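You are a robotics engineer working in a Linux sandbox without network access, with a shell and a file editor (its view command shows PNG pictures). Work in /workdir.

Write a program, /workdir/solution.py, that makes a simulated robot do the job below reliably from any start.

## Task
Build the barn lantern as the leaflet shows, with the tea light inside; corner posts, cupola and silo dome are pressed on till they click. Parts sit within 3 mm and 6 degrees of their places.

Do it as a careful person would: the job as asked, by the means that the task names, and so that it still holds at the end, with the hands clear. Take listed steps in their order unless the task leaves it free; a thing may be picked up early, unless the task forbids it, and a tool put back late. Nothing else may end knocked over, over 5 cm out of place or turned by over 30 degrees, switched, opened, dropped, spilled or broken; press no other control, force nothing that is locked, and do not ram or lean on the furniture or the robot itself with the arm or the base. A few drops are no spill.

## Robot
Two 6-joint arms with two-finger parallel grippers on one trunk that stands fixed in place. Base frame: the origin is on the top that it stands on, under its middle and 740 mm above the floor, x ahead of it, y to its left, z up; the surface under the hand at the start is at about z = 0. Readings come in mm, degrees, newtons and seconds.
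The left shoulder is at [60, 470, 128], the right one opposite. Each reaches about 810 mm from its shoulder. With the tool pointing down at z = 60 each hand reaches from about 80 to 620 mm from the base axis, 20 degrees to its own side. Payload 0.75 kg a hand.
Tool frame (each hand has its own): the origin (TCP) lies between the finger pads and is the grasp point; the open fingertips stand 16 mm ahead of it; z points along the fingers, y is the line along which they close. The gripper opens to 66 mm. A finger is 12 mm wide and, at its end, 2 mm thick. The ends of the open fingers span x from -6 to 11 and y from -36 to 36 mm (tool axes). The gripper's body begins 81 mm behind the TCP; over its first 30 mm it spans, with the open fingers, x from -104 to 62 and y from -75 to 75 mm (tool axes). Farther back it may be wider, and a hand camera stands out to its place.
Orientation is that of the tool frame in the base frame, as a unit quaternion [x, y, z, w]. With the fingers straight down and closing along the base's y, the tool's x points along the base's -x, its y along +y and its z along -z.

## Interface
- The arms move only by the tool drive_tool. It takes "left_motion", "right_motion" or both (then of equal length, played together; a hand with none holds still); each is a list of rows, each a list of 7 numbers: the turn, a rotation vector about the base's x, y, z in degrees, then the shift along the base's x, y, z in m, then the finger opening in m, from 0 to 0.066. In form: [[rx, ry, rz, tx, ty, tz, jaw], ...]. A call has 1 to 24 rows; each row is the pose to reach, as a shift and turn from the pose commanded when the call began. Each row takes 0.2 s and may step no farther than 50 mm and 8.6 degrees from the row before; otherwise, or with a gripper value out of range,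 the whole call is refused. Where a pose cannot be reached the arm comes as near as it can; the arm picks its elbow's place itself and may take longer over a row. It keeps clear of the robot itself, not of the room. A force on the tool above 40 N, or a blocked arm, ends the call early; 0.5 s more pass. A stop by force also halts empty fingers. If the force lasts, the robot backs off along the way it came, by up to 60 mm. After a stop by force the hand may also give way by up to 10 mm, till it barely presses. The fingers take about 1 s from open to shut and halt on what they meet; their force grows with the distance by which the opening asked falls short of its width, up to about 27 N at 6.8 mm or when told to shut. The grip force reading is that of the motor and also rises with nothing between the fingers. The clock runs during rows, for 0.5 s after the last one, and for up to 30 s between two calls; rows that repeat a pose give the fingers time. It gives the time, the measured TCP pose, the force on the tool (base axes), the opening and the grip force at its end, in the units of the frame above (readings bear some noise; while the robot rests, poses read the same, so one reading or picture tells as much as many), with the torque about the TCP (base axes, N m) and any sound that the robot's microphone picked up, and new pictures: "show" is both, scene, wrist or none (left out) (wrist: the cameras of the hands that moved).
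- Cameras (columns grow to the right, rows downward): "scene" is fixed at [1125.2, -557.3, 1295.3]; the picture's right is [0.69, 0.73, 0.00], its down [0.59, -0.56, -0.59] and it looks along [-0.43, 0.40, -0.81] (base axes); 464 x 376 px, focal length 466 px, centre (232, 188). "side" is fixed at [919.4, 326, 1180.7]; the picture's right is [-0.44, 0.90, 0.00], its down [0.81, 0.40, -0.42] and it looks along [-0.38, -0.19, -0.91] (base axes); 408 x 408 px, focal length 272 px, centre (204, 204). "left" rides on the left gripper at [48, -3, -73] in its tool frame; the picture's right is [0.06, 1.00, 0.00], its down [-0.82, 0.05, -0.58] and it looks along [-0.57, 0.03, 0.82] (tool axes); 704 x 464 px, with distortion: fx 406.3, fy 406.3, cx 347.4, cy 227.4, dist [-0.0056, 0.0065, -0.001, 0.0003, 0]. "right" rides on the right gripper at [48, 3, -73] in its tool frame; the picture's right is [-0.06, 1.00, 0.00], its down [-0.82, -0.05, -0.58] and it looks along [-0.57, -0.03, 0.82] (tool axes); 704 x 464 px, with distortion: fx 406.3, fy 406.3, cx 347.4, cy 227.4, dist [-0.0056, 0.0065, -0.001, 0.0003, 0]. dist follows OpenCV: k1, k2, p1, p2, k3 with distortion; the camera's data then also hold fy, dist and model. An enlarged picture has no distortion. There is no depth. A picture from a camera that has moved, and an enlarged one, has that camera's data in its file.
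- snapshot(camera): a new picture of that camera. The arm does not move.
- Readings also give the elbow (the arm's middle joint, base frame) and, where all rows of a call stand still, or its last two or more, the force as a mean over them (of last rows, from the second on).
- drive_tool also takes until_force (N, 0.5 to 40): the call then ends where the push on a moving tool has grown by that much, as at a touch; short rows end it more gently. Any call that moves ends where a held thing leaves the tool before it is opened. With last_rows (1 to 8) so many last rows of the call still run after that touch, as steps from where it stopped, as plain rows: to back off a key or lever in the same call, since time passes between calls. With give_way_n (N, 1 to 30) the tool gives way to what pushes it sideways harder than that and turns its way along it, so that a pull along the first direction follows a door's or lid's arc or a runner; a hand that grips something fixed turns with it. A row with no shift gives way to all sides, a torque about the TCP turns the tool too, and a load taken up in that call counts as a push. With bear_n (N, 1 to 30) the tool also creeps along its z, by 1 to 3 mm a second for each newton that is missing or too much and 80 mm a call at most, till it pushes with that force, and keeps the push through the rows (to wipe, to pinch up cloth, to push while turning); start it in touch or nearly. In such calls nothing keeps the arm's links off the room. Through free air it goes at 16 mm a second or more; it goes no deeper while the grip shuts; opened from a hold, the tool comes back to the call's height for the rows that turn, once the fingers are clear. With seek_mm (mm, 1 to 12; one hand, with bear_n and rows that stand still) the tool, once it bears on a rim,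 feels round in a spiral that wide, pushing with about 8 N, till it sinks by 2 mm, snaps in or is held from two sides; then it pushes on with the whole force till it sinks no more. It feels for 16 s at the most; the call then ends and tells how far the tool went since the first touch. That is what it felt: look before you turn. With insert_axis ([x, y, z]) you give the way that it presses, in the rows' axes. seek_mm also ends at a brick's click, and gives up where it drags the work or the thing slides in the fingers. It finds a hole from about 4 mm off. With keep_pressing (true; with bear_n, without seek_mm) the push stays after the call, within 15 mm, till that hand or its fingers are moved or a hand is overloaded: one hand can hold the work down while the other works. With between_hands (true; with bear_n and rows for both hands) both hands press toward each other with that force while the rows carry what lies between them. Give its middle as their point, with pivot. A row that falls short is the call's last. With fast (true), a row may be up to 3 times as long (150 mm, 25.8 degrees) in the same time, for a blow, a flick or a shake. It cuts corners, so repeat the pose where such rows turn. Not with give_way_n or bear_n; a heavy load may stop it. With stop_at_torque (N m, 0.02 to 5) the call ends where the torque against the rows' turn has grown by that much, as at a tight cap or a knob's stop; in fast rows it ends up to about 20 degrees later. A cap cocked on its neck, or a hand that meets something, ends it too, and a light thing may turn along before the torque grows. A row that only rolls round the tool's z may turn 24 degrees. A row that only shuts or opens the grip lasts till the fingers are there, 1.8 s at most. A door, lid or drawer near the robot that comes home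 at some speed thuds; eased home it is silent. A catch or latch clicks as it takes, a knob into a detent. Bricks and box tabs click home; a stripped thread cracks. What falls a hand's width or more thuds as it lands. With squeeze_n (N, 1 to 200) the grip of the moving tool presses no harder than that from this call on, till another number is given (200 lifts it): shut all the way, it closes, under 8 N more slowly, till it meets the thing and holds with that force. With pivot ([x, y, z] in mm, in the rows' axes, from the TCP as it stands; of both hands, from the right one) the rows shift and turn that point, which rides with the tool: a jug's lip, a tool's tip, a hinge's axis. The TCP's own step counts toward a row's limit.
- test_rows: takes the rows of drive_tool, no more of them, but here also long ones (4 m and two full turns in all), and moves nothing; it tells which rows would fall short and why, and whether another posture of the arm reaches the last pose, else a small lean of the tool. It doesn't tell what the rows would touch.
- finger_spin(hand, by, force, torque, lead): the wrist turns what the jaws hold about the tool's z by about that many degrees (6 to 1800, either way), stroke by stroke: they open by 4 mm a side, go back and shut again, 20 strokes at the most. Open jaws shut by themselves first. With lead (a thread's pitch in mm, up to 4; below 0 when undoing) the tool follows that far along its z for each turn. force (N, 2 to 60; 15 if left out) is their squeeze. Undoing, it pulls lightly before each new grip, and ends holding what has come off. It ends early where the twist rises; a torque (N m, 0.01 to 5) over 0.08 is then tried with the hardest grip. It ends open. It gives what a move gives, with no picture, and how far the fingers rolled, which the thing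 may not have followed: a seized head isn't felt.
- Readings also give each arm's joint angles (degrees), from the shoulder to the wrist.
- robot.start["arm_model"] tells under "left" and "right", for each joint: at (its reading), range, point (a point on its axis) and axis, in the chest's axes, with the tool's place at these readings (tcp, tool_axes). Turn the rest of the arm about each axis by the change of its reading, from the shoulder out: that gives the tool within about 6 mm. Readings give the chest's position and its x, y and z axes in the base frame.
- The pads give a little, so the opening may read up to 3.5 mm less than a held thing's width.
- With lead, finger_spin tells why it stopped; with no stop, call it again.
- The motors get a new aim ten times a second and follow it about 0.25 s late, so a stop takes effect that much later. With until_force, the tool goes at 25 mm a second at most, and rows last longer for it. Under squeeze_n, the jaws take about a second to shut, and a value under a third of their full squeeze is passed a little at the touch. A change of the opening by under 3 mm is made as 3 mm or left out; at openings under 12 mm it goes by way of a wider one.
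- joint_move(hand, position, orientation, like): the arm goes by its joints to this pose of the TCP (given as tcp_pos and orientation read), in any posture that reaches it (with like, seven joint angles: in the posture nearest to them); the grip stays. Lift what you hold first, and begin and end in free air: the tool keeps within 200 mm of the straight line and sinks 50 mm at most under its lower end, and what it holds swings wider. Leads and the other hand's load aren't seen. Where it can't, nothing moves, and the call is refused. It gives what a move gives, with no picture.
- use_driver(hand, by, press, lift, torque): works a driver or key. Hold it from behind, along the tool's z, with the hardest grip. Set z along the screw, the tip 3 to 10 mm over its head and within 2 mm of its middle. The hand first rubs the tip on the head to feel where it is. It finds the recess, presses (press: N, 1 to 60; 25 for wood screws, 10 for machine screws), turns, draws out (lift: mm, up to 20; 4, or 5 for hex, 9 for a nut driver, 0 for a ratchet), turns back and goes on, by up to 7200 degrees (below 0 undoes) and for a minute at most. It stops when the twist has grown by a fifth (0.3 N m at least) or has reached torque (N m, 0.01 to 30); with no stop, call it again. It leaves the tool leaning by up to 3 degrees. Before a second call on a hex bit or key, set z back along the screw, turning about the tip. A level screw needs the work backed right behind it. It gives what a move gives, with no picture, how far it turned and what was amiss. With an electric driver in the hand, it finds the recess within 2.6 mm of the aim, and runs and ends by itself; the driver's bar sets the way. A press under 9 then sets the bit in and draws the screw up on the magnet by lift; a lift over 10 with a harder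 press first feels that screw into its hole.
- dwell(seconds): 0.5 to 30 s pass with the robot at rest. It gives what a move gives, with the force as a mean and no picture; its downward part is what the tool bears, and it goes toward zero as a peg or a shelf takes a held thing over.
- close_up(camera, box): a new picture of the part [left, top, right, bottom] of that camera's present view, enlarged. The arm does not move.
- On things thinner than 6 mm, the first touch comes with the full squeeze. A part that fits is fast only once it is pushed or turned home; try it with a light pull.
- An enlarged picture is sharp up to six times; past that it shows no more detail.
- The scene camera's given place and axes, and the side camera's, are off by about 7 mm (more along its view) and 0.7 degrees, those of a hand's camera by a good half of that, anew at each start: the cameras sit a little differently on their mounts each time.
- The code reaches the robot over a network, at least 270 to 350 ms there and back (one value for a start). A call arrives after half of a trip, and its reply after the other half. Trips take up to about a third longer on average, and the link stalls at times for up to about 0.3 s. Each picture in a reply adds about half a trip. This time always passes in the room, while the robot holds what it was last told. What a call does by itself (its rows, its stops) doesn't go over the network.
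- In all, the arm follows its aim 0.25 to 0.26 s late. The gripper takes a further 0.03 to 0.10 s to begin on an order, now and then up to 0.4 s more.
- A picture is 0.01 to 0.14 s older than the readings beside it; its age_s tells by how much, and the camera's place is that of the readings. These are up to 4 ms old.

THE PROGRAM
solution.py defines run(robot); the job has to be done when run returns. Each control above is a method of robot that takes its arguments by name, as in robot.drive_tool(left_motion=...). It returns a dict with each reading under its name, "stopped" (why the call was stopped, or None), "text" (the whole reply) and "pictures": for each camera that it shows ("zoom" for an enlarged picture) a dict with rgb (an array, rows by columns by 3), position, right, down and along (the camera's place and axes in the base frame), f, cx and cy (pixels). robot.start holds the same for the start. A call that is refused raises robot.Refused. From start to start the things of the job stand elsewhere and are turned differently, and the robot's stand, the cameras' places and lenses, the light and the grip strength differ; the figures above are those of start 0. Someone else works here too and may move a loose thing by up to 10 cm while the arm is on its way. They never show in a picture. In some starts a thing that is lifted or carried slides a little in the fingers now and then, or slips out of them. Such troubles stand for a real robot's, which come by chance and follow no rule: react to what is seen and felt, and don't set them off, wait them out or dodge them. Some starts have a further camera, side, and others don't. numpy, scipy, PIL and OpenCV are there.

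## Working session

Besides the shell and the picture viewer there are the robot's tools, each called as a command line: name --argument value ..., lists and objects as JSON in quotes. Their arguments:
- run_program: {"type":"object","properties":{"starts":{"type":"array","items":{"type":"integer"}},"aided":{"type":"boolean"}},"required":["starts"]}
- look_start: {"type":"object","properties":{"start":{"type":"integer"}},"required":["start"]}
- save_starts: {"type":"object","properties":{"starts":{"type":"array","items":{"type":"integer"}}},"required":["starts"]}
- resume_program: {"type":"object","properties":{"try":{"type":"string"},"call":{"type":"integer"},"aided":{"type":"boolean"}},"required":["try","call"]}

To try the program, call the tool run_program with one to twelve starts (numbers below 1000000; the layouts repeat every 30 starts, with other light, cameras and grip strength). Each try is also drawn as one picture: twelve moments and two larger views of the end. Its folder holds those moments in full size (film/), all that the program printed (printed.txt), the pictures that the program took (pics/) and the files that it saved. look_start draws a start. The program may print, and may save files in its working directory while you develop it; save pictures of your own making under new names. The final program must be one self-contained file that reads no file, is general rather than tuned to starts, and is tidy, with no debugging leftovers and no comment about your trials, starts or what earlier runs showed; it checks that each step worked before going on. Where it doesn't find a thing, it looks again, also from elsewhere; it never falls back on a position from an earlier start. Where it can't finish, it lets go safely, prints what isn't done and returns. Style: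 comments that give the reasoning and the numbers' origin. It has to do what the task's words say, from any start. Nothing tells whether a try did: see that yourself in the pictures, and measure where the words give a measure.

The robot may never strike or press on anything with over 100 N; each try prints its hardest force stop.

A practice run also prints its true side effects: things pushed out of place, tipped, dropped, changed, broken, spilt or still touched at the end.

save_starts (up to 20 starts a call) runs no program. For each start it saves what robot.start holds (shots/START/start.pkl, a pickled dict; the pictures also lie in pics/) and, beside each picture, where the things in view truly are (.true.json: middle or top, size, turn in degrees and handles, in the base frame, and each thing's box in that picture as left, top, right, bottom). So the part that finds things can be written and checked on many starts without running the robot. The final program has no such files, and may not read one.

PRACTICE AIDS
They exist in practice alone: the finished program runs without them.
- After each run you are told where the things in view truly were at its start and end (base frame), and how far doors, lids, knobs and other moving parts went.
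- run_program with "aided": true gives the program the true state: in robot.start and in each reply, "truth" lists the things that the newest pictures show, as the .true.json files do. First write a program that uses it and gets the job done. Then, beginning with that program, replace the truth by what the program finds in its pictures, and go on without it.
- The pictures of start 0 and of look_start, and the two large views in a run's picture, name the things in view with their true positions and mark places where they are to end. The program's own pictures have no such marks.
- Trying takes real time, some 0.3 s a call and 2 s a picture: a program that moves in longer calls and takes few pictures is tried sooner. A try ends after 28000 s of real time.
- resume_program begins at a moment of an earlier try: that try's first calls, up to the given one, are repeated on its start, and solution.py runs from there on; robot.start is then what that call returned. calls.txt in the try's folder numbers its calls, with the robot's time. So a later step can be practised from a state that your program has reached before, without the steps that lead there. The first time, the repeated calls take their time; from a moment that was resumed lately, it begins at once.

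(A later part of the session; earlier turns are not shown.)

```bash
cd /workdir && ls && wc -l src/*.py dev/*.py && ls runs data
```

```text
build.sh
data
dev
mont.py
pics
runs
shots
solution.py
src
start0
tmp
    73 src/01_geom.py
   143 src/02_shape.py
   237 src/03_parts.py
   265 src/04_fit.py
    69 src/05_kin.py
    97 src/06_arm.py
   135 src/07_hand.py
    62 src/08_bench.py
   172 src/09_eyes.py
   247 src/10_plan.py
    12 src/12_job.py
    34 dev/cal1.py
    44 dev/cal2.py
     6 dev/cal3.py
    28 dev/dims.py
    12 dev/e1.py
    26 dev/e2.py
    23 dev/e3.py
    25 dev/e4.py
    44 dev/e5.py
    31 dev/e5b.py
    47 dev/e6.py
    20 dev/e7.py
    39 dev/e8.py
     9 dev/e9.py
    27 dev/fake.py
    20 dev/hook.py
    41 dev/lib.py
    33 dev/m1.py
    21 dev/meas.py
    13 dev/rec.py
    19 dev/sim.py
     9 dev/truth.py
    60 dev/x0.py
    55 dev/x1.py
    20 dev/x2.py
  2218 total
data:
cal0.pkl
cal1.pkl
m1
m2
m3

runs:
002_start0
003_start0
004_start0
005_start0
006_start0
006_start11
007_start0
008_start0
009_start0
010_start0
011_start0
012_start0
013_start0
014_start16
```

```bash
cd /workdir && cat src/01_geom.py src/02_shape.py src/03_parts.py
```

```text
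import collections
import itertools

import cv2
import numpy as np
from scipy.optimize import least_squares, linear_sum_assignment
from scipy.sparse import csr_matrix
from scipy.sparse.csgraph import connected_components, dijkstra
from scipy.spatial import ConvexHull, cKDTree
from scipy.spatial.transform import Rotation

# ----------------------------------------------------------------------------
# Poses: 4 x 4 matrices; millimetres and degrees throughout
# ----------------------------------------------------------------------------

UP = np.array([0.0, 0.0, 1.0])


def unit(v):
    v = np.asarray(v, float)
    return v / np.maximum(np.linalg.norm(v, axis=-1, keepdims=True), 1e-12)


def pose(p=(0, 0, 0), R=np.eye(3)):
    T = np.eye(4)
    T[:3, :3], T[:3, 3] = R, p
    return T


def shift(x, y, z):
    return pose((x, y, z))


def turn(axis, degrees):
    """A turn about "x", "y" or "z"."""
    c, s = np.cos(np.radians(degrees)), np.sin(np.radians(degrees))
    i, j = {"x": (1, 2), "y": (2, 0), "z": (0, 1)}[axis]
    T = np.eye(4)
    T[i, i], T[i, j], T[j, i], T[j, j] = c, -s, s, c
    return T


def flat(x, y, z, yaw):
    return shift(x, y, z) @ turn("z", yaw)


def inv(T):
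    return pose(-T[:3, :3].T @ T[:3, 3], T[:3, :3].T)


def apply(T, points):
    return np.asarray(points, float) @ T[:3, :3].T + T[:3, 3]


def twist(v):
    """The pose of a shift v[:3] and a rotation vector v[3:]."""
    return pose(v[:3], cv2.Rodrigues(np.radians(np.asarray(v[3:], float)))[0])


def untwist(T):
    return np.r_[T[:3, 3], Rotation.from_matrix(T[:3, :3]).as_rotvec(degrees=True)]


def angle_between(a, b):
    return np.degrees(np.arccos(np.clip(unit(a) @ unit(b), -1, 1)))


def yaw_of(T):
    return np.degrees(np.arctan2(T[1, 0], T[0, 0]))


def wrap(degrees):
    return (degrees + 180) % 360 - 180


# ----------------------------------------------------------------------------
# Shapes: the lines that a camera sees, and convex pieces that hide or collide
# ----------------------------------------------------------------------------

def circle(r, x=0.0, y=0.0, n=40):
    a = np.arange(n) * 2 * np.pi / n
    return np.c_[x + r * np.cos(a), y + r * np.sin(a)]


def oblong(w, h, x=0.0, y=0.0):
    return np.array([(-1, -1), (1, -1), (1, 1), (-1, 1)]) * (w / 2, h / 2) + (x, y)


def span(x0, x1, y0, y1):
    return oblong(x1 - x0, y1 - y0, (x0 + x1) / 2, (y0 + y1) / 2)


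def mirrored(half):
    """A closed outline from its right half, given from the bottom up."""
    return np.array(list(half) + [(-x, z) for x, z in half[::-1] if x > 0], float)


def lattice(*axes):
    return np.stack(np.meshgrid(*axes, indexing="ij"), -1).reshape(-1, len(axes)).astype(float)


def steps(reach, step):
    return step * np.arange(-round(reach / step), round(reach / step) + 1)


class Shape:
    CREASE = np.cos(np.radians(20))  # a flatter bend shows only as an outline

    def __init__(self):
        self.lines = np.zeros((0, 13))  # two ends, two face normals, 1 for a crease or paint
        self.pieces = []                # the corners of each convex piece

    def draw(self, a, b, n1, n2, crease=None):
        a, b, n1, n2 = np.broadcast_arrays(*np.atleast_2d(a, b, n1, n2))
        crease = (n1 * n2).sum(1) < self.CREASE if crease is None else np.full(len(a), crease)
        self.lines = np.vstack([self.lines, np.c_[a, b, n1, n2, crease]])

    def paint(self, outline, T):
        """A figure in the xy plane of T that is seen from its +z side."""
        P = apply(T, np.c_[outline, np.zeros(len(outline))])
        self.draw(P, np.roll(P, -1, 0), T[:3, 2], T[:3, 2], True)

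    def loft(self, *levels, T=np.eye(4), drawn=True, solid=True, crease=None):
        """The convex piece through outlines given as (outline, height)."""
        points = apply(T, np.vstack([np.c_[o, np.full(len(o), z)] for o, z in levels]))
        if solid:
            self.pieces.append(points)
        if drawn:
            hull = ConvexHull(points)
            normals = hull.equations[:, :3]
            bent = (normals[:, None] * normals[hull.neighbors]).sum(2) < 0.99999
            i, k = np.nonzero(bent & (hull.neighbors > np.arange(len(normals))[:, None]))
            self.draw(points[hull.simplices[i, k - 1]], points[hull.simplices[i, k - 2]],
                      normals[i], normals[hull.neighbors[i, k]], crease)

    def prism(self, outline, low, high, **options):
        self.loft((outline, low), (outline, high), **options)

    def lathe(self, *profile, crease=None):
        """A convex turned piece about z; the profile lists (radius, height)."""
        self.loft(*[(circle(r), z) for r, z in profile], solid=False, crease=crease)
        self.loft(*[(circle(r, n=16), z) for r, z in profile], drawn=False)

    def ring(self, r, z):
        P = np.c_[circle(r), np.full(40, z)]
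        self.draw(P, np.roll(P, -1, 0), unit(P * (1, 1, 0)), unit(P * (1, 1, 0)), True)

    def board(self, outline, pieces=None, figures=(), half=2.0):
        """A board in the xz plane: its anticlockwise outline, and figures on both faces."""
        P = np.insert(np.asarray(outline, float), 1, 0.0, axis=1)
        Q, y = np.roll(P, -1, 0), np.array([0, 1.0, 0])
        normals = unit(np.cross(Q - P, -y))
        self.draw(P - half * y, P + half * y, np.roll(normals, 1, 0), normals)
        for side in (-y, y):
            self.draw(P + half * side, Q + half * side, normals, side)
        for piece in pieces or [outline]:
            self.prism(piece, -half, half, T=turn("x", 90), drawn=False)
        for figure, yaw in itertools.product(figures, (0, 180)):
            self.paint(figure, turn("z", yaw) @ turn("x", 90) @ shift(0, 0, half))

    def add(self, other, T):
        L, R = other.lines, T[:3, :3].T
        moved = np.c_[apply(T, L[:, :3]), apply(T, L[:, 3:6]), L[:, 6:9] @ R, L[:, 9:12] @ R, L[:, 12]]
        self.lines = np.vstack([self.lines, moved])
        self.pieces += [apply(T, piece) for piece in other.pieces]

    def finish(self, spacing=5.0):
        """Works out the pieces' planes, and a cloud of points on them that lie so far apart."""
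        hulls = [ConvexHull(piece) for piece in self.pieces]
        planes = [np.unique(hull.equations.round(4), axis=0) for hull in hulls]
        for i, (faces, piece) in enumerate(zip(planes, self.pieces)):
            if np.ptp(piece, axis=0).min() > 80:  # planes along a big piece's edges keep distances true there
                normals = unit([a[:3] + b[:3] for a, b in itertools.combinations(faces, 2) if a[:3] @ b[:3] > -0.9])
                planes[i] = np.vstack([faces, np.c_[normals, -(piece @ normals.T).max(0)]])
        self.planes, self.first = np.vstack(planes), np.cumsum([0] + [len(p) for p in planes[:-1]])
        self.corners = np.vstack(self.pieces)
        self.low, self.high = self.corners.min(0), self.corners.max(0)
        self.middle = (self.low + self.high) / 2
        self.radius = np.linalg.norm(self.corners - self.middle, axis=1).max()
        cloud = [self.corners]
        for triangle in np.vstack([hull.points[hull.simplices] for hull in hulls]):
            shares = lattice(*[np.linspace(0, 1, int(np.ptp(triangle, axis=0).max() / spacing) + 2)] * 2)
            cloud.append(triangle[0] + shares[shares.sum(1) < 1.001] @ (triangle[1:] - triangle[0]))
        cloud = np.vstack(cloud)
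        self.cloud = cloud[np.unique(np.round(cloud / spacing) @ (1, 1e3, 1e6), return_index=True)[1]]
        return self

    def distance(self, points):
        """How far points lie outside (never too much; below 0 inside)."""
        d = np.maximum(self.low - points, points - self.high).max(1)
        near = d < 20 + self.radius / 5
        if near.any():
            beyond = points[near] @ self.planes[:, :3].T + self.planes[:, 3]
            d[near] = np.maximum(d[near], np.maximum.reduceat(beyond, self.first, axis=1).min(1))
        return d

    def hides(self, points, eye, grow):
        """Which points have the shape, grown by so much, between them and the eye."""
        hidden = np.zeros(len(points), bool)
        ray = eye - points
        t = np.clip(((self.middle - points) * ray).sum(1) / (ray * ray).sum(1), 0, 1)
        near = np.linalg.norm(points + t[:, None] * ray - self.middle, axis=1) < self.radius + 2 * abs(grow)
        if near.any():
            out = points[near] @ self.planes[:, :3].T + (self.planes[:, 3] - grow)
            rate = ray[near] @ self.planes[:, :3].T
            cross = -out / np.where(np.abs(rate) < 1e-9, 1e-9, rate)
            enter = np.maximum.reduceat(np.where(rate < -1e-9, cross, 0), self.first, axis=1)
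            leave = np.minimum.reduceat(np.where(rate >= -1e-9, cross, 1), self.first, axis=1)
            housing = 1 - 25 / np.linalg.norm(ray[near], axis=1, keepdims=True)  # a camera's own hides nothing
            hidden[near] = (np.maximum(enter, 0) < np.minimum(leave, housing)).any(1)
        return hidden


def resting(shape, R):
    """The pose, turned by R, in which a shape lies on the plane z = 0 with its middle over the origin."""
    return shift(*-apply(R, shape.middle)[:2], -apply(R, shape.corners)[:, 2].min()) @ R


# ----------------------------------------------------------------------------
# The kit and the robot as shapes. All sizes were measured in enlarged pictures.
# A part's origin is the middle of its foot.
# ----------------------------------------------------------------------------

YARD = 14.3                # height of the base's top
FELT = 8.0                 # height of a tray's top
BARN = -28.0               # the barn's middle on the base, along x
HOLES = oblong(84, 92, BARN)
SILO_AT, FENCE_AT = (62, 22), (62, -48)


def base_shape():
    s = Shape()
    corners = np.roll(oblong(184, 124), 2, 0)
    outline = np.vstack([circle(6, x, y, 12)[np.arange(3 * i, 3 * i + 4) % 12] for i, (x, y) in enumerate(corners)])
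    s.prism(outline, 0, YARD, drawn=False)
    for figure in [outline, circle(19.7, BARN), circle(21.7, *SILO_AT), oblong(57, 4.8, *FENCE_AT),
                   *[oblong(10.6, 10.6, *hole) for hole in HOLES]]:
        s.paint(figure, shift(0, 0, YARD))
    return s.finish(10)


def tea_light_shape():
    s = Shape()
    s.lathe((18, 0), (19, 1.4), (19, 16.3), (17.8, 17.5), crease=False)
    s.lathe((2.2, 17.5), (4.4, 23), (3, 30), (0.4, 37), crease=False)
    s.ring(18.7, 16.7)
    return s.finish()


def post_shape():
    s = Shape()
    s.loft((oblong(7.6, 7.6), 0), (oblong(10, 10), 2), (oblong(10, 10), 8.5))
    s.loft((oblong(8.6, 8.6), 8.5), (oblong(8.6, 8.6), 69.5), (oblong(5.6, 5.6), 72.5))
    rib, tip = span(2.4, 7, 2.4, 7), span(3.9, 7, 3.9, 7)
    for yaw in (0, 90, 180, 270):
        s.loft((rib, 8.5), (rib, 69.5), (tip, 72.5), T=turn("z", yaw))
    return s.finish()


def side_wall_shape():
    s = Shape()
    s.board(mirrored([(39.8, 0), (41.3, 3), (41.3, 64)]), figures=[oblong(22, 24, x, 38) for x in (-18, 18)])
    return s.finish()


def gable_shape(door):
    s = Shape()
    wall, gable = [(35.8, 0), (37.3, 3), (37.3, 64.5)], [(48.8, 64.5), (48.8, 66.3), (34, 90), (0, 104)]
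    s.board(mirrored(wall + gable), [mirrored(wall), mirrored(gable)], [circle(11, 0, 76), door])
    return s.finish()


def roof_shape():
    s = Shape()
    edge = np.array([(0, 45.3), (34, 31.3), (54.3, 0), (56.7, 1.6), (36, 33.7), (0, 48.5)])
    slabs = [edge[i] * (side, 1) for i in ([0, 1, 4, 5], [1, 2, 3, 4]) for side in (-1, 1)]
    s.board(mirrored(edge), slabs, half=59)
    for side, y, i in itertools.product((-1, 1), (-56, 56), (3, 4)):  # where the white trim ends
        (x0, z0), (x1, z1) = edge[i], edge[i + 1]
        normal = unit((side * (z1 - z0), 0, x0 - x1))
        s.draw((side * x0, y, z0), (side * x1, y, z1), normal, normal, True)
    s.prism(oblong(24, 24), 43.6, 60.5)
    s.lathe((4, 60.5), (4, 67.5), (3, 69))
    return s.finish(7)


def cupola_shape():
    s = Shape()
    s.lathe((11, 0), (11, 15))
    s.lathe((14, 15), (14, 16.5), (2, 25))
    s.lathe((1.5, 25), (1.5, 35.2), (0.3, 37.2), crease=False)
    for z in (4, 5, 7, 8, 10, 11):
        s.ring(11.15, z)
    return s.finish(4)


def vane_shape():
    s = Shape()
    a = np.radians(np.linspace(-166, 166, 25))
    body = np.c_[5.4 + 17 * np.cos(a), 21.5 + 8.5 * np.sin(a)]
    tail = np.array([body[-1], (-22.3, 29.3), (-19.6, 21.5), (-22.3, 13.7), body[0]])
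    s.board(np.vstack([body, tail[1:4]]), [body, tail], [circle(1.6, 15.6, 23.5, 12)])
    s.lathe((5, 0), (5, 14))
    return s.finish(4)


def silo_shape():
    s = Shape()
    s.lathe((20, 0), (21, 1.5), (21, 92.2))
    s.lathe((10, 92.2), (10, 97.7), (8.5, 99.2))
    for z, edge in itertools.product((21, 37, 53, 69, 85), (-0.7, 0.7)):
        s.ring(21.2, z + edge)
    return s.finish(6)


def dome_shape():
    s = Shape()
    s.lathe((22.2, 0), *[(22.2 * np.cos(a), 9 + 14 * np.sin(a)) for a in np.radians(np.arange(0, 89, 11))],
            crease=False)
    return s.finish()


def fence_shape():
    s = Shape()
    pickets = [(x + dx, z) for x in (24.5, 14.7, 4.9)
               for dx, z in ((3.5, 31), (3.5, 35), (0, 39), (-3.5, 35), (-3.5, 31))]
    foot = [(26.8, 0), (28, 2)]
    s.board(mirrored(foot + pickets[1:]), [mirrored(foot + [(28, 35), (24.5, 39)])],
            [oblong(2.8, 7.3, x, 23.5) for x in steps(19.6, 9.8)])
    return s.finish()


def tray_layout(side):
    """What stands in the holders of the left (1) or the right (-1) tray, and where."""
    things = [("side wall", 35, -67), ("rear wall" if side > 0 else "door wall", -5, 60),
              ("post", 105, 38), ("post", 105, 93)] + [("fence", -40, -72)] * (side > 0)
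    return [(name, flat(x, side * y, FELT, 90)) for name, x, y in things]


def tray_shape(side):
    s = Shape()
    s.prism(oblong(290, 260), 0, FELT, drawn=False)
    s.paint(oblong(284, 254), shift(0, 0, FELT))
    for name, T in tray_layout(side):
        if name == "post":
            s.prism(oblong(26, 26), 0, 9, T=T)
        else:
            for y in (-6, 6):
                s.prism(oblong(42 if name in ("side wall", "fence") else 64, 7, 0, y), 0, 11.5, T=T)
    if side > 0:
        s.prism(oblong(3, 3, -105, -25), FELT, FELT + 12, drawn=False)  # a pin meant for the vane
    return s.finish(20)


def leaflet_shape():
    """An A3 sheet that leans back from the origin; a row of steps and the dark plan view are drawn."""
    s = Shape()
    s.loft((span(-190, 2, -210, 210), 0), (span(-160, -150, -210, 210), 265), drawn=False)
    for figure in span(-210, 210, 0, 299), span(-200, 200, 93, 180), span(70, 168, 10, 78):
        s.paint(figure, shift(0, 0, 4) @ turn("y", 60) @ turn("z", 90))
    return s.finish(20)


def finger_shape(side):
    """A finger whose tip lies against the plane y = 0. Only the wedge at its end is drawn."""
    s = Shape()
    tip, neck, bulge, root = [(span(*box) * (1, side), z) for box, z in (
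        ((-1.3, 8.7, -0.1, 1.45), 16), ((-13.6, 15.3, 3.3, 16.7), -18),
        ((-24, 31, 5, 26), -46), ((-18, 24, 6, 27), -72))]
    s.loft(tip, neck, crease=False)
    s.lines = s.lines[s.lines[:, [2, 5]].max(1) > 0]
    s.loft(neck, bulge, root, drawn=False)
    return s.finish(6)


def blocks(*boxes, spacing=16):
    s = Shape()
    for *outline, low, high in boxes:
        s.prism(span(*outline), low, high, drawn=False)
    return s.finish(spacing)


FINGERS = {side: finger_shape(side) for side in (-1, 1)}
# The rail in two steps, the motor, the wrist, the camera, and a bracket opposite.
PALM = blocks((-20, 23, -77, 77, -90, -68), (-34, 32, -77, 77, -101, -87), (-41, 16, -32, 32, -135, -100),
              (-38, 38, -38, 38, -225, -135), (30, 63, -24, 24, -93, -70), (-111, -40, -26, 26, -140, -95))
FOREARM = blocks((-25, 75, -45, 45, -45, 45), (75, 160, -22, 22, -22, 22), (160, 316, -30, 30, -28, 28))
UPPER_ARM = blocks((60, 306, -25, 25, -5, 72))
PAD = np.array([3.7, 0.0, 13.0])  # the fingers flare, so they pinch here, just behind their ends


Grasp = collections.namedtuple("Grasp", "tool width opening")  # the tool's pose in the part's frame


class Kind:
    """One sort of part: its shape, how it is pinched, how it may lie and how it goes into its seat.

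    ways: in so many turns about its upright it fits alike. entry: how deep it goes in.
    pinches: (x, y, z, turn of the closing line from y, width, cost).
    falls: the turns from upright in which it can come to rest.
    """
    ROUND = 24

    def __init__(self, shape, ways, entry, pinches, falls, stands=True, clicks=False):
        self.shape, self.ways, self.entry, self.stands, self.clicks = shape, ways, entry, stands, clicks
        self.rests = [np.eye(4)] + [turn(axis, degrees) for axis, degrees in falls]
        self.spins = np.array([turn("z", 360 * i / ways) for i in range(ways)])
        # One row for each way of holding it; the poses in a row differ by turns that leave the part alike.
        rows = [(flat(x, y, z, yaw + flip) @ turn("y", 180 - slant) @ pose(-PAD), width, cost, slant)
                for x, y, z, yaw, width, cost in pinches for flip in (0, 180)[:1 + ways % 2] for slant in steps(115, 5)]
        tools, self.widths, self.costs, self.slants = map(np.array, zip(*rows))
        self.tools = self.spins @ tools[:, None]

    def grasp(self, row, way):
        return Grasp(self.tools[row, way], self.widths[row], min(1.1 * self.widths[row] + 14, 66))


BOARD = dict(falls=[("x", 90)], stands=False)
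GABLE = [(0, 0, 95, 0, 4, 0), (-20, 0, 82, 0, 4, 0.3), (20, 0, 82, 0, 4, 0.3)]
KIT = {
    # The base is pinched by the rims between its recesses and its edge.
    "base": Kind(base_shape(), 1, 0, [(62, 55.9, 12.5, 0, 24.3, 0), (90.9, 22, 12.5, 90, 14.3, 0),
                                      (BARN, 43.9, 12.5, 0, 48.3, 0), (BARN, -43.9, 12.5, 0, 48.3, 0)], []),
    "tea light": Kind(tea_light_shape(), Kind.ROUND, 8,
                      [(0, 0, 13.5, 0, 38, 0), (0, 0, 15.5, 0, 38, 0.4), (0, 0, 24.5, 0, 8.8, 1.5)],
                      [("y", 90), ("y", 133)]),
    "post": Kind(post_shape(), 4, 8.5, [(0, 0, 62, 0, 14, 0)], [("y", 89)], stands=False, clicks=True),
    "side wall": Kind(side_wall_shape(), 2, 64, [(x, 0, 57, 0, 4, abs(x) / 30) for x in (0, -15, 15)], **BOARD),
    "rear wall": Kind(gable_shape(span(-19, 19, 10, 48)), 2, 64, GABLE, **BOARD),
    "door wall": Kind(gable_shape(span(-19.5, 19.5, 0, 45.5)), 2, 64, GABLE, **BOARD),
    "roof": Kind(roof_shape(), 2, 12, [(0, 0, 55, yaw, 24, 0) for yaw in (0, 90)],
                 [("x", 90), ("y", 123), ("y", 135)]),
    "cupola": Kind(cupola_shape(), Kind.ROUND, 8.5, [(0, 0, 13.5, 0, 28, 0)], [("y", 78), ("y", 124)], clicks=True),
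    "vane": Kind(vane_shape(), 1, 12.5, [(0, 0, 23, 0, 4, 0), (0, 0, 21.5, 90, 44.5, 1.5)], [("x", 98), ("x", -98)]),
    "silo": Kind(silo_shape(), Kind.ROUND, 8, [(0, 0, 78, 0, 42, 0), (0, 0, 62, 0, 42, 0.3)], [("y", 90)]),
    "dome": Kind(dome_shape(), Kind.ROUND, 7, [(0, 0, 7, 0, 44.4, 0), (0, 0, 8.5, 0, 44.4, 0.3)], [("y", 180)],
                 clicks=True),
    "fence": Kind(fence_shape(), 2, 8, [(x, 0, 31, 0, 4, abs(x) / 30) for x in (0, -12, 12)], **BOARD),
}

# The leaflet's steps in their order: for each part, what it sits on and where in that thing's frame.
LEAFLET = [
    [("tea light", "base", shift(BARN, 0, YARD - 8))],
    [("post", "base", shift(*hole, YARD - 8.5)) for hole in HOLES],
    [("side wall", "base", flat(BARN + x, 0, YARD, 90)) for x in (-42, 42)],
    [("rear wall", "base", shift(BARN, 46, YARD)), ("door wall", "base", shift(BARN, -46, YARD))],
    [("roof", "base", shift(BARN, 0, 73))],
    [("cupola", "roof", shift(0, 0, 60.5))],
    [("vane", "cupola", flat(0, 0, 24.8, 180))],
    [("silo", "base", shift(*SILO_AT, YARD - 8))],
    [("dome", "silo", shift(0, 0, 92.2))],
    [("fence", "base", shift(*FENCE_AT, YARD - 8))],
]
```

```bash
cd /workdir && cat src/04_fit.py src/05_kin.py src/06_arm.py
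```

```text
# ----------------------------------------------------------------------------
# Vision: poses are fitted so that the shapes' lines lie on the pictures' edges
# ----------------------------------------------------------------------------

class Frame:
    """A pose in its parent's frame. With a shape it is a body that can be seen and touched."""

    def __init__(self, local, parent=None, shape=None, grow=-0.15):
        self.local, self.parent, self.shape = local, parent, shape
        self.grow = grow  # how much larger it counts, where it hides things or is to be kept clear of

    @property
    def world(self):
        return self.local if self.parent is None else self.parent.world @ self.local

    def put(self, world, parent=None):
        self.parent = parent
        self.local = world if parent is None else inv(parent.world) @ world

    def chain(self):
        return [self] + (self.parent.chain() if self.parent else [])

    @property
    def middle(self):
        return apply(self.world, self.shape.middle)


def camera_pose(picture):
    axes = np.c_[picture["right"], picture["down"], picture["along"]]
    return pose(picture["position"], Rotation.from_matrix(axes).as_matrix())


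class View:
    """A picture, the frame of its camera, and the robot's pieces that stood in the way."""
    BINS = 8

    def __init__(self, picture, camera, screens=()):
        self.camera, self.screens, self.rgb = camera, list(screens), np.asarray(picture["rgb"])
        self.f = np.array([picture["f"], picture.get("fy", picture["f"])], float)
        self.centre = np.array([picture["cx"], picture["cy"]]) - 0.5  # array index of the axis
        self.dist = np.array(picture["dist"], float) if picture.get("dist") is not None else None
        self.size = np.array(self.rgb.shape[1::-1])
        self.smooth = cv2.GaussianBlur(self.rgb.astype(np.float32), (0, 0), 0.8)
        self.maps = {}

    def pixels(self, P):
        """Pixels of points given in the camera's frame."""
        xy = P[..., :2] / np.maximum(P[..., 2:], 1.0)
        if self.dist is not None:
            k1, k2, p1, p2, k3 = self.dist
            x, y = np.clip(xy[..., 0], -2, 2), np.clip(xy[..., 1], -2, 2)
            r2 = x * x + y * y
            xy = xy * (1 + r2 * (k1 + r2 * (k2 + r2 * k3)))[..., None] + np.stack(
                [2 * p1 * x * y + p2 * (r2 + 2 * x * x), p1 * (r2 + 2 * y * y) + 2 * p2 * x * y], -1)
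        return xy * self.f + self.centre

    def project(self, points):
        return self.pixels(apply(inv(self.camera.world), points))

    def on_plane(self, pixels, z):
        """Where the rays of these pixels meet the level plane at z."""
        T = self.camera.world
        xy = (np.asarray(pixels, float).reshape(-1, 2) - self.centre) / self.f
        rays = np.c_[xy, np.ones(len(xy))] @ T[:3, :3].T
        return T[:3, 3] + rays * ((z - T[2, 3]) / np.minimum(rays[:, 2:], -0.02))

    def inside(self, uv, margin=2):
        return ((uv > margin) & (uv < self.size - 1 - margin)).all(-1)

    def scale(self, point):
        """Pixels for each millimetre at that point."""
        return self.f[0] / max(apply(inv(self.camera.world), point)[2], 20)

    def clear(self, points, bodies, own=None):
        """Which points are not hidden by these bodies."""
        eye, free = self.camera.world[:3, 3], np.ones(len(points), bool)
        for body in dict.fromkeys(bodies):
            back, grow = inv(body.world), -0.15 if body is own else body.grow
            free[free] = ~body.shape.hides(apply(back, points[free]), apply(back, eye), grow)
        return free

    def shows(self, points, bodies):
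        shown = self.inside(self.project(points), 8)
        shown[shown] = self.clear(points[shown], [*bodies, *self.screens])
        return shown

    def outline(self, body, bodies, spacing=5.0, limit=500):
        """Points on the body's visible lines (own frame), their pixels and normals in the picture.

        With None for bodies, nothing but the body itself hides any, not even the picture's edge.
        """
        T = inv(self.camera.world) @ body.world
        L = body.shape.lines
        sight = unit(inv(T)[:3, 3] - (L[:, :3] + L[:, 3:6]) / 2)
        f1, f2 = (sight * L[:, 6:9]).sum(1), (sight * L[:, 9:12]).sum(1)
        L = L[(f1 * f2 < 0) | ((L[:, 12] > 0) & (np.maximum(f1, f2) > 0.1))]
        a, b = apply(T, L[:, :3]), apply(T, L[:, 3:6])
        length = np.linalg.norm(self.pixels(a) - self.pixels(b), axis=1) * (np.minimum(a[:, 2], b[:, 2]) > 15)
        ends = np.r_[0, np.cumsum(length)]
        s = np.arange(spacing / 2, ends[-1], max(spacing, ends[-1] / (8 * limit)))
        i = np.searchsorted(ends, s, "right") - 1
        along = L[i, 3:6] - L[i, :3]
        P = L[i, :3] + along * ((s - ends[i]) / length[i])[:, None]
        uv = self.pixels(apply(T, P))
        keep = np.flatnonzero(self.inside(uv) | (bodies is None))
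        keep = keep[::len(keep) // (2 * limit) + 1]
        hiders = [body] if bodies is None else [body, *bodies, *self.screens]
        keep = keep[self.clear(apply(body.world, P[keep]), hiders, body)]
        P, uv = P[keep], uv[keep]
        t = unit(self.pixels(apply(T, P + 0.1 * unit(along[keep]))) - uv)
        return P, uv, t[:, ::-1] * (1, -1)

    def edges_across(self, uv, normals, reach):
        """The strongest edges on each search line: offsets in pixels, and strengths from 0 to 1."""
        steps = np.arange(-reach - 2, reach + 3, dtype=float)
        tangents = normals[:, ::-1] * (1, -1)
        profile = 0
        for side in (-1.5, 0, 1.5):
            at = ((uv + side * tangents)[:, None] + steps[:, None] * normals[:, None]).astype(np.float32)
            profile = profile + cv2.remap(self.smooth, at, None, cv2.INTER_LINEAR, borderMode=cv2.BORDER_REPLICATE) / 3
        slope = np.linalg.norm(profile[:, 2:] - profile[:, :-2], axis=2) / 2
        before, mid, after = slope[:, :-2], slope[:, 1:-1], slope[:, 2:]
        peak = (mid >= before) & (mid > after)
        offset = steps[2:-2] + 0.5 * (before - after) / np.minimum(before - 2 * mid + after, -1e-6) * peak
        # Grain gives slopes up to about 2 grey levels a pixel; from 10 on an edge is beyond doubt.
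        strength = np.clip(mid - 1.5, 0, None) * peak
        best = np.argsort(-strength, axis=1)[:, :6]
        strength = np.take_along_axis(strength, best, 1)
        return np.take_along_axis(offset, best, 1), strength / (strength + 4)

    def edge_maps(self, slack):
        """For each direction of a normal, how much of such an edge lies within slack pixels, in per cent."""
        if slack not in self.maps:
            gx, gy = (cv2.Sobel(self.smooth, cv2.CV_32F, *d, scale=1 / 8) for d in ((1, 0), (0, 1)))
            xx, xy, yy = (cv2.GaussianBlur((a * b).sum(2), (0, 0), 0.7) for a, b in ((gx, gx), (gx, gy), (gy, gy)))
            maps = []
            for a in np.arange(self.BINS) * np.pi / self.BINS:
                c, s = np.float32(np.cos(a)), np.float32(np.sin(a))
                across = np.sqrt(np.abs(c * c * xx + 2 * c * s * xy + s * s * yy))
                along = np.sqrt(np.abs(s * s * xx - 2 * c * s * xy + c * c * yy))
                g = np.clip(across - 2 * along - 0.8, 0, None)
                g = cv2.dilate(g / (g + 4), np.ones((2 * slack - 1,) * 2, np.uint8))
                # Amid clutter an edge is met by chance, so it counts for less there.
                maps.append(cv2.GaussianBlur(g, (0, 0), 0.6 * slack) - 0.6 * cv2.blur(g, (8 * slack + 9,) * 2))
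            self.maps[slack] = np.pad(np.int8(100 * np.array(maps)[:, 1:-1, 1:-1]), ((0, 0), (1, 1), (1, 1)))
        return self.maps[slack]

    def bins(self, normals):
        return np.round(np.arctan2(normals[:, 1], normals[:, 0]) * self.BINS / np.pi).astype(int) % self.BINS


def scan(views, body, T, shifts, shown, slack):
    """How well the body's lines lie within slack mm of edges, at pose T plus each shift.

    shown tells for each view and shift whether the body would be in sight there.
    """
    total, count = np.zeros(len(shifts)), np.full(len(shifts), 15.0 * len(views) ** 0.5)
    for view, there in zip(views, shown):
        if there.any():
            ghost = Frame(pose(shifts[there].mean(0)) @ T, None, body.shape)
            P, _, normals = view.outline(ghost, None, 3, 60)
            C, (width, height) = view.camera.world, view.size
            maps = view.edge_maps(int(np.clip(round(slack * view.scale(ghost.middle)), 1, 8)))
            near = np.float32(apply(inv(C) @ T, P)) + np.float32(shifts[there] @ C[:3, :3])[:, None]
            depth = np.maximum(near[..., 2], 10) / np.float32(view.f[0])
            u = np.clip((near[..., 0] / depth + np.float32(view.centre[0] + 0.5)).astype(int), 0, width - 1)
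            v = np.clip((near[..., 1] / depth + np.float32(view.centre[1] + 0.5)).astype(int), 0, height - 1)
            total[there] += maps.take((view.bins(normals) * height + v) * width + u).sum(1) / 100
            count[there] += len(P)
    return total / count


def fit(views, seen, free, bodies=(), slack=(3.0, 1.0)):
    """Moves the free frames until the seen bodies' lines lie on edges in all views.

    free maps each frame to how well it is known: six deviations (mm, degrees) about its own axes.
    slack gives for each round how far, in mm, a line may lie from its edge. Every point weighs all
    edges near it, ever more narrowly, so that shadows and clutter lose their pull.
    Returns for each seen body and view the number of points, and the share that lie on an edge.
    """
    column = {f: slice(6 * i, 6 * i + 6) for i, f in enumerate(free)}
    start = {f: f.local.copy() for f in free}
    prior = 1 / np.concatenate([np.broadcast_to(np.asarray(s, float), 6) for s in free.values()]) ** 2
    report = {}
    for reach_mm in slack:
        sets = []
        for view, body in itertools.product(views, seen):
            P, uv, normals = view.outline(body, bodies)
            report[body, view] = (0, 0.0)
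            if len(P) >= 4:
                reach = int(np.clip(reach_mm * view.scale(body.middle), 3, 60))
                offsets, strengths = view.edges_across(uv, normals, reach)
                sets.append((view, body, P, normals, (uv * normals).sum(1)[:, None] + offsets, strengths, reach))
        for step in range(7):
            H = np.diag(prior)
            g = -prior * np.concatenate([untwist(inv(start[f]) @ f.local) for f in free])
            for view, body, P, normals, edges, strengths, reach in sets:
                W, C = apply(body.world, P), view.camera.world
                Pc = apply(inv(C), W)
                miss = edges - (view.pixels(Pc) * normals).sum(1)[:, None]
                width = max(0.9, reach * 0.6 ** (step + 1))
                like = strengths * np.exp(-0.5 * (miss / width) ** 2)
                share = like / (like.sum(1, keepdims=True) + 0.12)
                weight = share.sum(1)
                error = (share * miss).sum(1) / (weight + 1e-9)
                # Neighbouring points err alike, hence the extra 1.5 pixels.
                weight = weight / (width + 1.5) ** 2
                n = normals * view.f / Pc[:, 2:]
                pull = np.c_[n, -(n * Pc[:, :2]).sum(1) / Pc[:, 2]] @ C[:3, :3].T
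                J = np.zeros((len(P), len(prior)))
                for sign, frame in ((1, body), (-1, view.camera)):
                    for f in set(frame.chain()) & set(free):
                        F = f.world
                        J[:, column[f]] += sign * np.c_[pull @ F[:3, :3],
                                                        np.radians(np.cross(W - F[:3, 3], pull)) @ F[:3, :3]]
                H += J.T @ (J * weight[:, None])
                g += J.T @ (weight * error)
                report[body, view] = (len(P), float(((strengths > 0.15) & (np.abs(miss) < 1.6)).any(1).mean()))
            change = np.linalg.solve(H, g)
            for f in free:
                f.local = f.local @ twist(change[column[f]])
    spread = np.sqrt(np.diag(np.linalg.inv(H)))
    for f in free:
        f.spread = spread[column[f]]
    return report


def agreement(report, body):
    """The share of the body's lines that fit found on edges; few points count for less."""
    counts = np.array([v for (b, _), v in report.items() if b is body] + [(6, 0.0)])
    return counts.prod(1).sum() / counts[:, 0].sum()


def refit(views, body, T, play, bodies, slack):
    """Fits the body from pose T on, with play given in the table's axes. Returns agreement and pose."""
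    pivot = Frame(pose(apply(T, body.shape.middle)))
    ghost = Frame(inv(pivot.world) @ T, pivot, body.shape)
    report = fit(views, [ghost], {pivot: play}, [b for b in bodies if b is not body], slack)
    return agreement(report, ghost), ghost.world


Match = collections.namedtuple("Match", "sharpness agreement pose")


def search(views, body, turns, places, play, bodies, slack, tile=130.0, tries=6):
    """Tries the body with each turn at each place, fits the likeliest and returns them, best first."""
    hints = []
    tiles = np.floor((places[:, :2] - places[:, :2].min(0)) / tile) @ (1, 1000)
    others = [b for b in bodies if b is not body]
    for here in (places[tiles == t] for t in np.unique(tiles)):
        shown = [view.shows(here + apply(turns[0], body.shape.middle), others) for view in views]
        for R in turns:
            scores = scan(views, body, R, here, shown, slack)
            hints.append((scores.max(), pose(here[scores.argmax()]) @ R))
    matches, tried = [], []
    for _, T in sorted(hints, key=lambda hint: -hint[0]):
        corners = apply(T, body.shape.corners)
        if len(tried) < tries and all(np.abs(corners - other).max() > 4 * slack for other in tried):
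            tried.append(corners)
            share, T = refit(views, body, T, play, bodies, (2 * slack, slack, slack / 2))
            shown = [view.shows(apply(T, [body.shape.middle]), others) for view in views]
            matches.append(Match(scan(views, body, T, np.zeros((1, 3)), shown, 0)[0], share, T))
    return sorted(matches, key=lambda match: -match.sharpness * match.agreement)


# ----------------------------------------------------------------------------
# The arm's kinematics
# ----------------------------------------------------------------------------

class Linkage:
    """Shoulder turn, shoulder, elbow, forearm roll, wrist bend and wrist roll of one arm.

    The angles are those of a right arm; the left arm reads its three rolls the other way.
    """
    REAL = [0, 1, 3, 4, 5, 6]  # the third of the seven joints read is a dummy

    def __init__(self, model, chest):
        points = np.array(model["point"]) + chest
        self.shoulder = points[1]
        self.upper = np.linalg.norm(points[3] - points[1])
        self.fore = np.linalg.norm(points[5] - points[3])
        self.hand = np.linalg.norm(np.array(model["tcp"]) + chest - points[5])
        s = np.sign(model["axis"][0][2])
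        self.signs = np.array([s, 1, 1, s, 1, s])
        self.limits = np.array(model["range"], float)[self.REAL]
        self.crook = np.degrees(np.arctan2(60, 300))  # the elbow sits 60 mm off the 300 mm upper arm

    def from_reading(self, seven):
        return np.array(seven, float)[self.REAL] * self.signs

    def to_reading(self, q):
        return np.insert(q * self.signs, 2, 0.0).tolist()

    def links(self, q):
        """Frames of the shoulder, the elbow, the wrist and the tool."""
        shoulder = pose(self.shoulder) @ turn("z", q[0]) @ turn("y", q[1] + self.crook - 90)
        elbow = shoulder @ shift(self.upper, 0, 0) @ turn("y", q[2] - self.crook) @ turn("x", q[3])
        wrist = elbow @ shift(self.fore, 0, 0) @ turn("y", q[4])
        return shoulder, elbow, wrist, wrist @ turn("x", q[5]) @ shift(self.hand, 0, 0) @ turn("y", 90)

    def tool(self, q):
        return self.links(q)[3]

    def torques(self, q, force=(0, 0, 0), at=(0, 0, 0)):
        """Joint torques in N m from the arm's weight, and from a force at a point of the tool."""
        shoulder, elbow, wrist, tool = self.links(q)
        axes = np.array([UP, shoulder[:3, 1], shoulder[:3, 1], elbow[:3, 0], wrist[:3, 1], wrist[:3, 0]])
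        pivots = np.repeat([shoulder[:3, 3], elbow[:3, 3], wrist[:3, 3]], 2, axis=0)
        loads = [(elbow[:3, 3], -6 * UP, 2), (wrist[:3, 3], -3 * UP, 3), (apply(wrist, (70, 0, 0)), -5.4 * UP, 6),
                 (apply(tool, at), force, 6)]
        return sum((np.arange(6) < n) * (np.cross(p - pivots, f) * axes).sum(1) for p, f, n in loads) / 1000

    def solve(self, T):
        """Joint angles for tool poses (elbow up, wrist bent downward), and their room in degrees.

        The room is the least distance from a joint's limit, a stretched elbow or a straight wrist.
        """
        w = T[..., :3, 3] - self.hand * T[..., :3, 2] - self.shoulder
        azimuth, r = np.arctan2(w[..., 1], w[..., 0]), np.hypot(w[..., 0], w[..., 1])
        d = np.hypot(r, w[..., 2])
        cosine = (d * d - self.upper ** 2 - self.fore ** 2) / (2 * self.upper * self.fore)
        bend = np.arccos(np.clip(cosine, -1, 1))
        lean = np.arctan2(r, w[..., 2]) - np.arctan2(self.fore * np.sin(bend), self.upper + self.fore * np.cos(bend))
        ca, sa, cp, sp = np.cos(azimuth), np.sin(azimuth), np.sin(lean + bend), -np.cos(lean + bend)
        forearm = np.stack([ca * cp, sa * cp, -sp, -sa, ca, 0 * ca, ca * sp, sa * sp, cp], -1)
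        M = forearm.reshape(T[..., :3, :3].shape) @ T[..., :3, :3]  # the tool's axes, seen from the forearm
        q = np.degrees(np.stack([azimuth, lean, bend, np.arctan2(M[..., 1, 2], -M[..., 2, 2]),
                                 np.arccos(np.clip(M[..., 0, 2], -1, 1)), np.arctan2(M[..., 0, 1], -M[..., 0, 0])], -1))
        q = q + (0, -self.crook, self.crook, 0, 0, 0)
        room = np.minimum(q - self.limits[:, 0], self.limits[:, 1] - q).min(-1)
        room = np.minimum(room, np.minimum(np.degrees(bend), q[..., 4]) - 15)
        return q, np.where(cosine > 1, -15 - 100 * (cosine - 1), room)


class Arm:
    """Moves one arm to true poses, although its joints are soft, stick and are read with offsets."""
    GIVE = np.array([0.8, 0.216, 0.252, 1.1, 0.7, 2.0])   # degrees by which a joint yields to 1 N m
    STICK = np.array([0.3, 0.18, 0.1, 0.08, 0.05, 0.3])   # degrees by which it trails when unloaded
    RUB = 0.45                                            # its friction grows by this share of the load

    def __init__(self, robot, name):
        self.robot, self.name = robot, name
        self.link = Linkage(robot.start["arm_model"][name], np.array(robot.start["chest position"]))
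        self.offsets, self.root = np.zeros(6), np.zeros(3)
        self.learnt = np.zeros((3, 6))  # the lag beyond the model, for each way a joint can go
        self.read(robot.start)
        self.jaw = min(self.gap, 66.0)
        self.aim = self.link.tool(self.q - self.lag(self.q, np.zeros(6, int)))
        self.aim_known = False

    def read(self, reply):
        get = lambda key: reply[self.name + "_" + key]
        self.reading = pose(get("tcp_pos"), Rotation.from_quat(get("orientation")).as_matrix())
        self.q = self.link.solve(self.reading)[0]
        self.gap, self.force = get("finger_gap"), np.array(get("contact_force"))
        self.reply = reply

    def place(self, q):
        return pose(self.root) @ self.link.tool(q + self.offsets)

    @property
    def tool(self):
        return self.place(self.q)

    def solve(self, T):
        q, room = self.link.solve(pose(-self.root) @ T)
        return q - self.offsets, room

    def lag(self, q, way, force=(0, 0, 0), at=(0, 0, 0)):
        """How far the joints rest off their aim after going that way (1, -1, or 0 to stay put)."""
        sag = self.GIVE * self.link.torques(q, force, at)
        return sag - way * (self.STICK + self.RUB * np.abs(sag)) + self.learnt[way, np.arange(6)]

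    def play(self, aims, **options):
        """Sends joint aims as rows, with more rows in between where a step is too long."""
        poses, before = [], self.link.solve(self.aim)[0]
        for q in aims:
            step = untwist(inv(self.link.tool(before)) @ self.link.tool(q))
            n = int(max(np.linalg.norm(step[:3]) / 40, np.linalg.norm(step[3:]) / 7.5)) + 1
            poses += [self.link.tool(x) for x in np.linspace(before, q, n + 1)[1:]]
            before = q
        self.heard = ""
        for i in range(0, len(poses), 24):
            rows = [[*untwist(T @ inv(self.aim))[3:], *(T - self.aim)[:3, 3] / 1000, self.jaw / 1000]
                    for T in poses[i:i + 24]]
            self.read(self.robot.drive_tool(**{self.name + "_motion": np.array(rows).tolist()}, **options))
            self.aim = poses[i:i + 24][-1]
            self.heard += self.reply["text"]
            if self.reply["stopped"]:
                self.aim, self.aim_known = self.link.tool(self.q - self.lag(self.q, np.zeros(6, int))), False
                return False
        return True

    def find_aim(self):
        """Rows count from the last aim, which isn't told; a joint move sets it outright."""
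        self.read(self.robot.joint_move(hand=self.name, position=self.aim[:3, 3].tolist(),
                                        orientation=Rotation.from_matrix(self.aim[:3, :3]).as_quat().tolist(),
                                        like=self.link.to_reading(self.q)))
        self.aim_known = True

    def follow(self, path, still=0.03, **options):
        """Leads the joints along a path, each aimed ahead by as much as it will trail."""
        aims, before = [], self.q
        for q in path:
            way = (np.sign(q - before) * (np.abs(q - before) > still)).astype(int)
            aims.append(q - self.lag(q, way))
            before = np.where(way != 0, q, before)
        self.way = way
        return self.play(aims, **options)

    def straight(self, T, step=8.0, **options):
        start = self.tool
        v = untwist(inv(start) @ T)
        n = int(max(np.linalg.norm(v[:3]) / step, np.linalg.norm(v[3:]) / 5)) + 1
        return self.follow([self.solve(start @ twist(v * (i + 1) / n))[0] for i in range(n)], **options)

    def settle(self, T, at=(0, 0, 12), within=0.5, tries=6):
        """Corrects until the tool's point is that near its place. Only for free air: it learns the lag."""
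        goal = self.solve(T)[0]
        for _ in range(tries):
            self.learnt[self.way, np.arange(6)] += np.clip(0.5 * (self.q - goal), -0.2, 0.2) * (self.way != 0)
            miss = (apply(self.tool, at) - apply(T, at)) * (1, 1, 0.5)
            if np.linalg.norm(miss) < within:
                break
            self.follow([goal])

    def fingers(self, jaw, **options):
        self.jaw = float(np.clip(jaw, 0, 66))
        return self.follow([self.q], **options)
```

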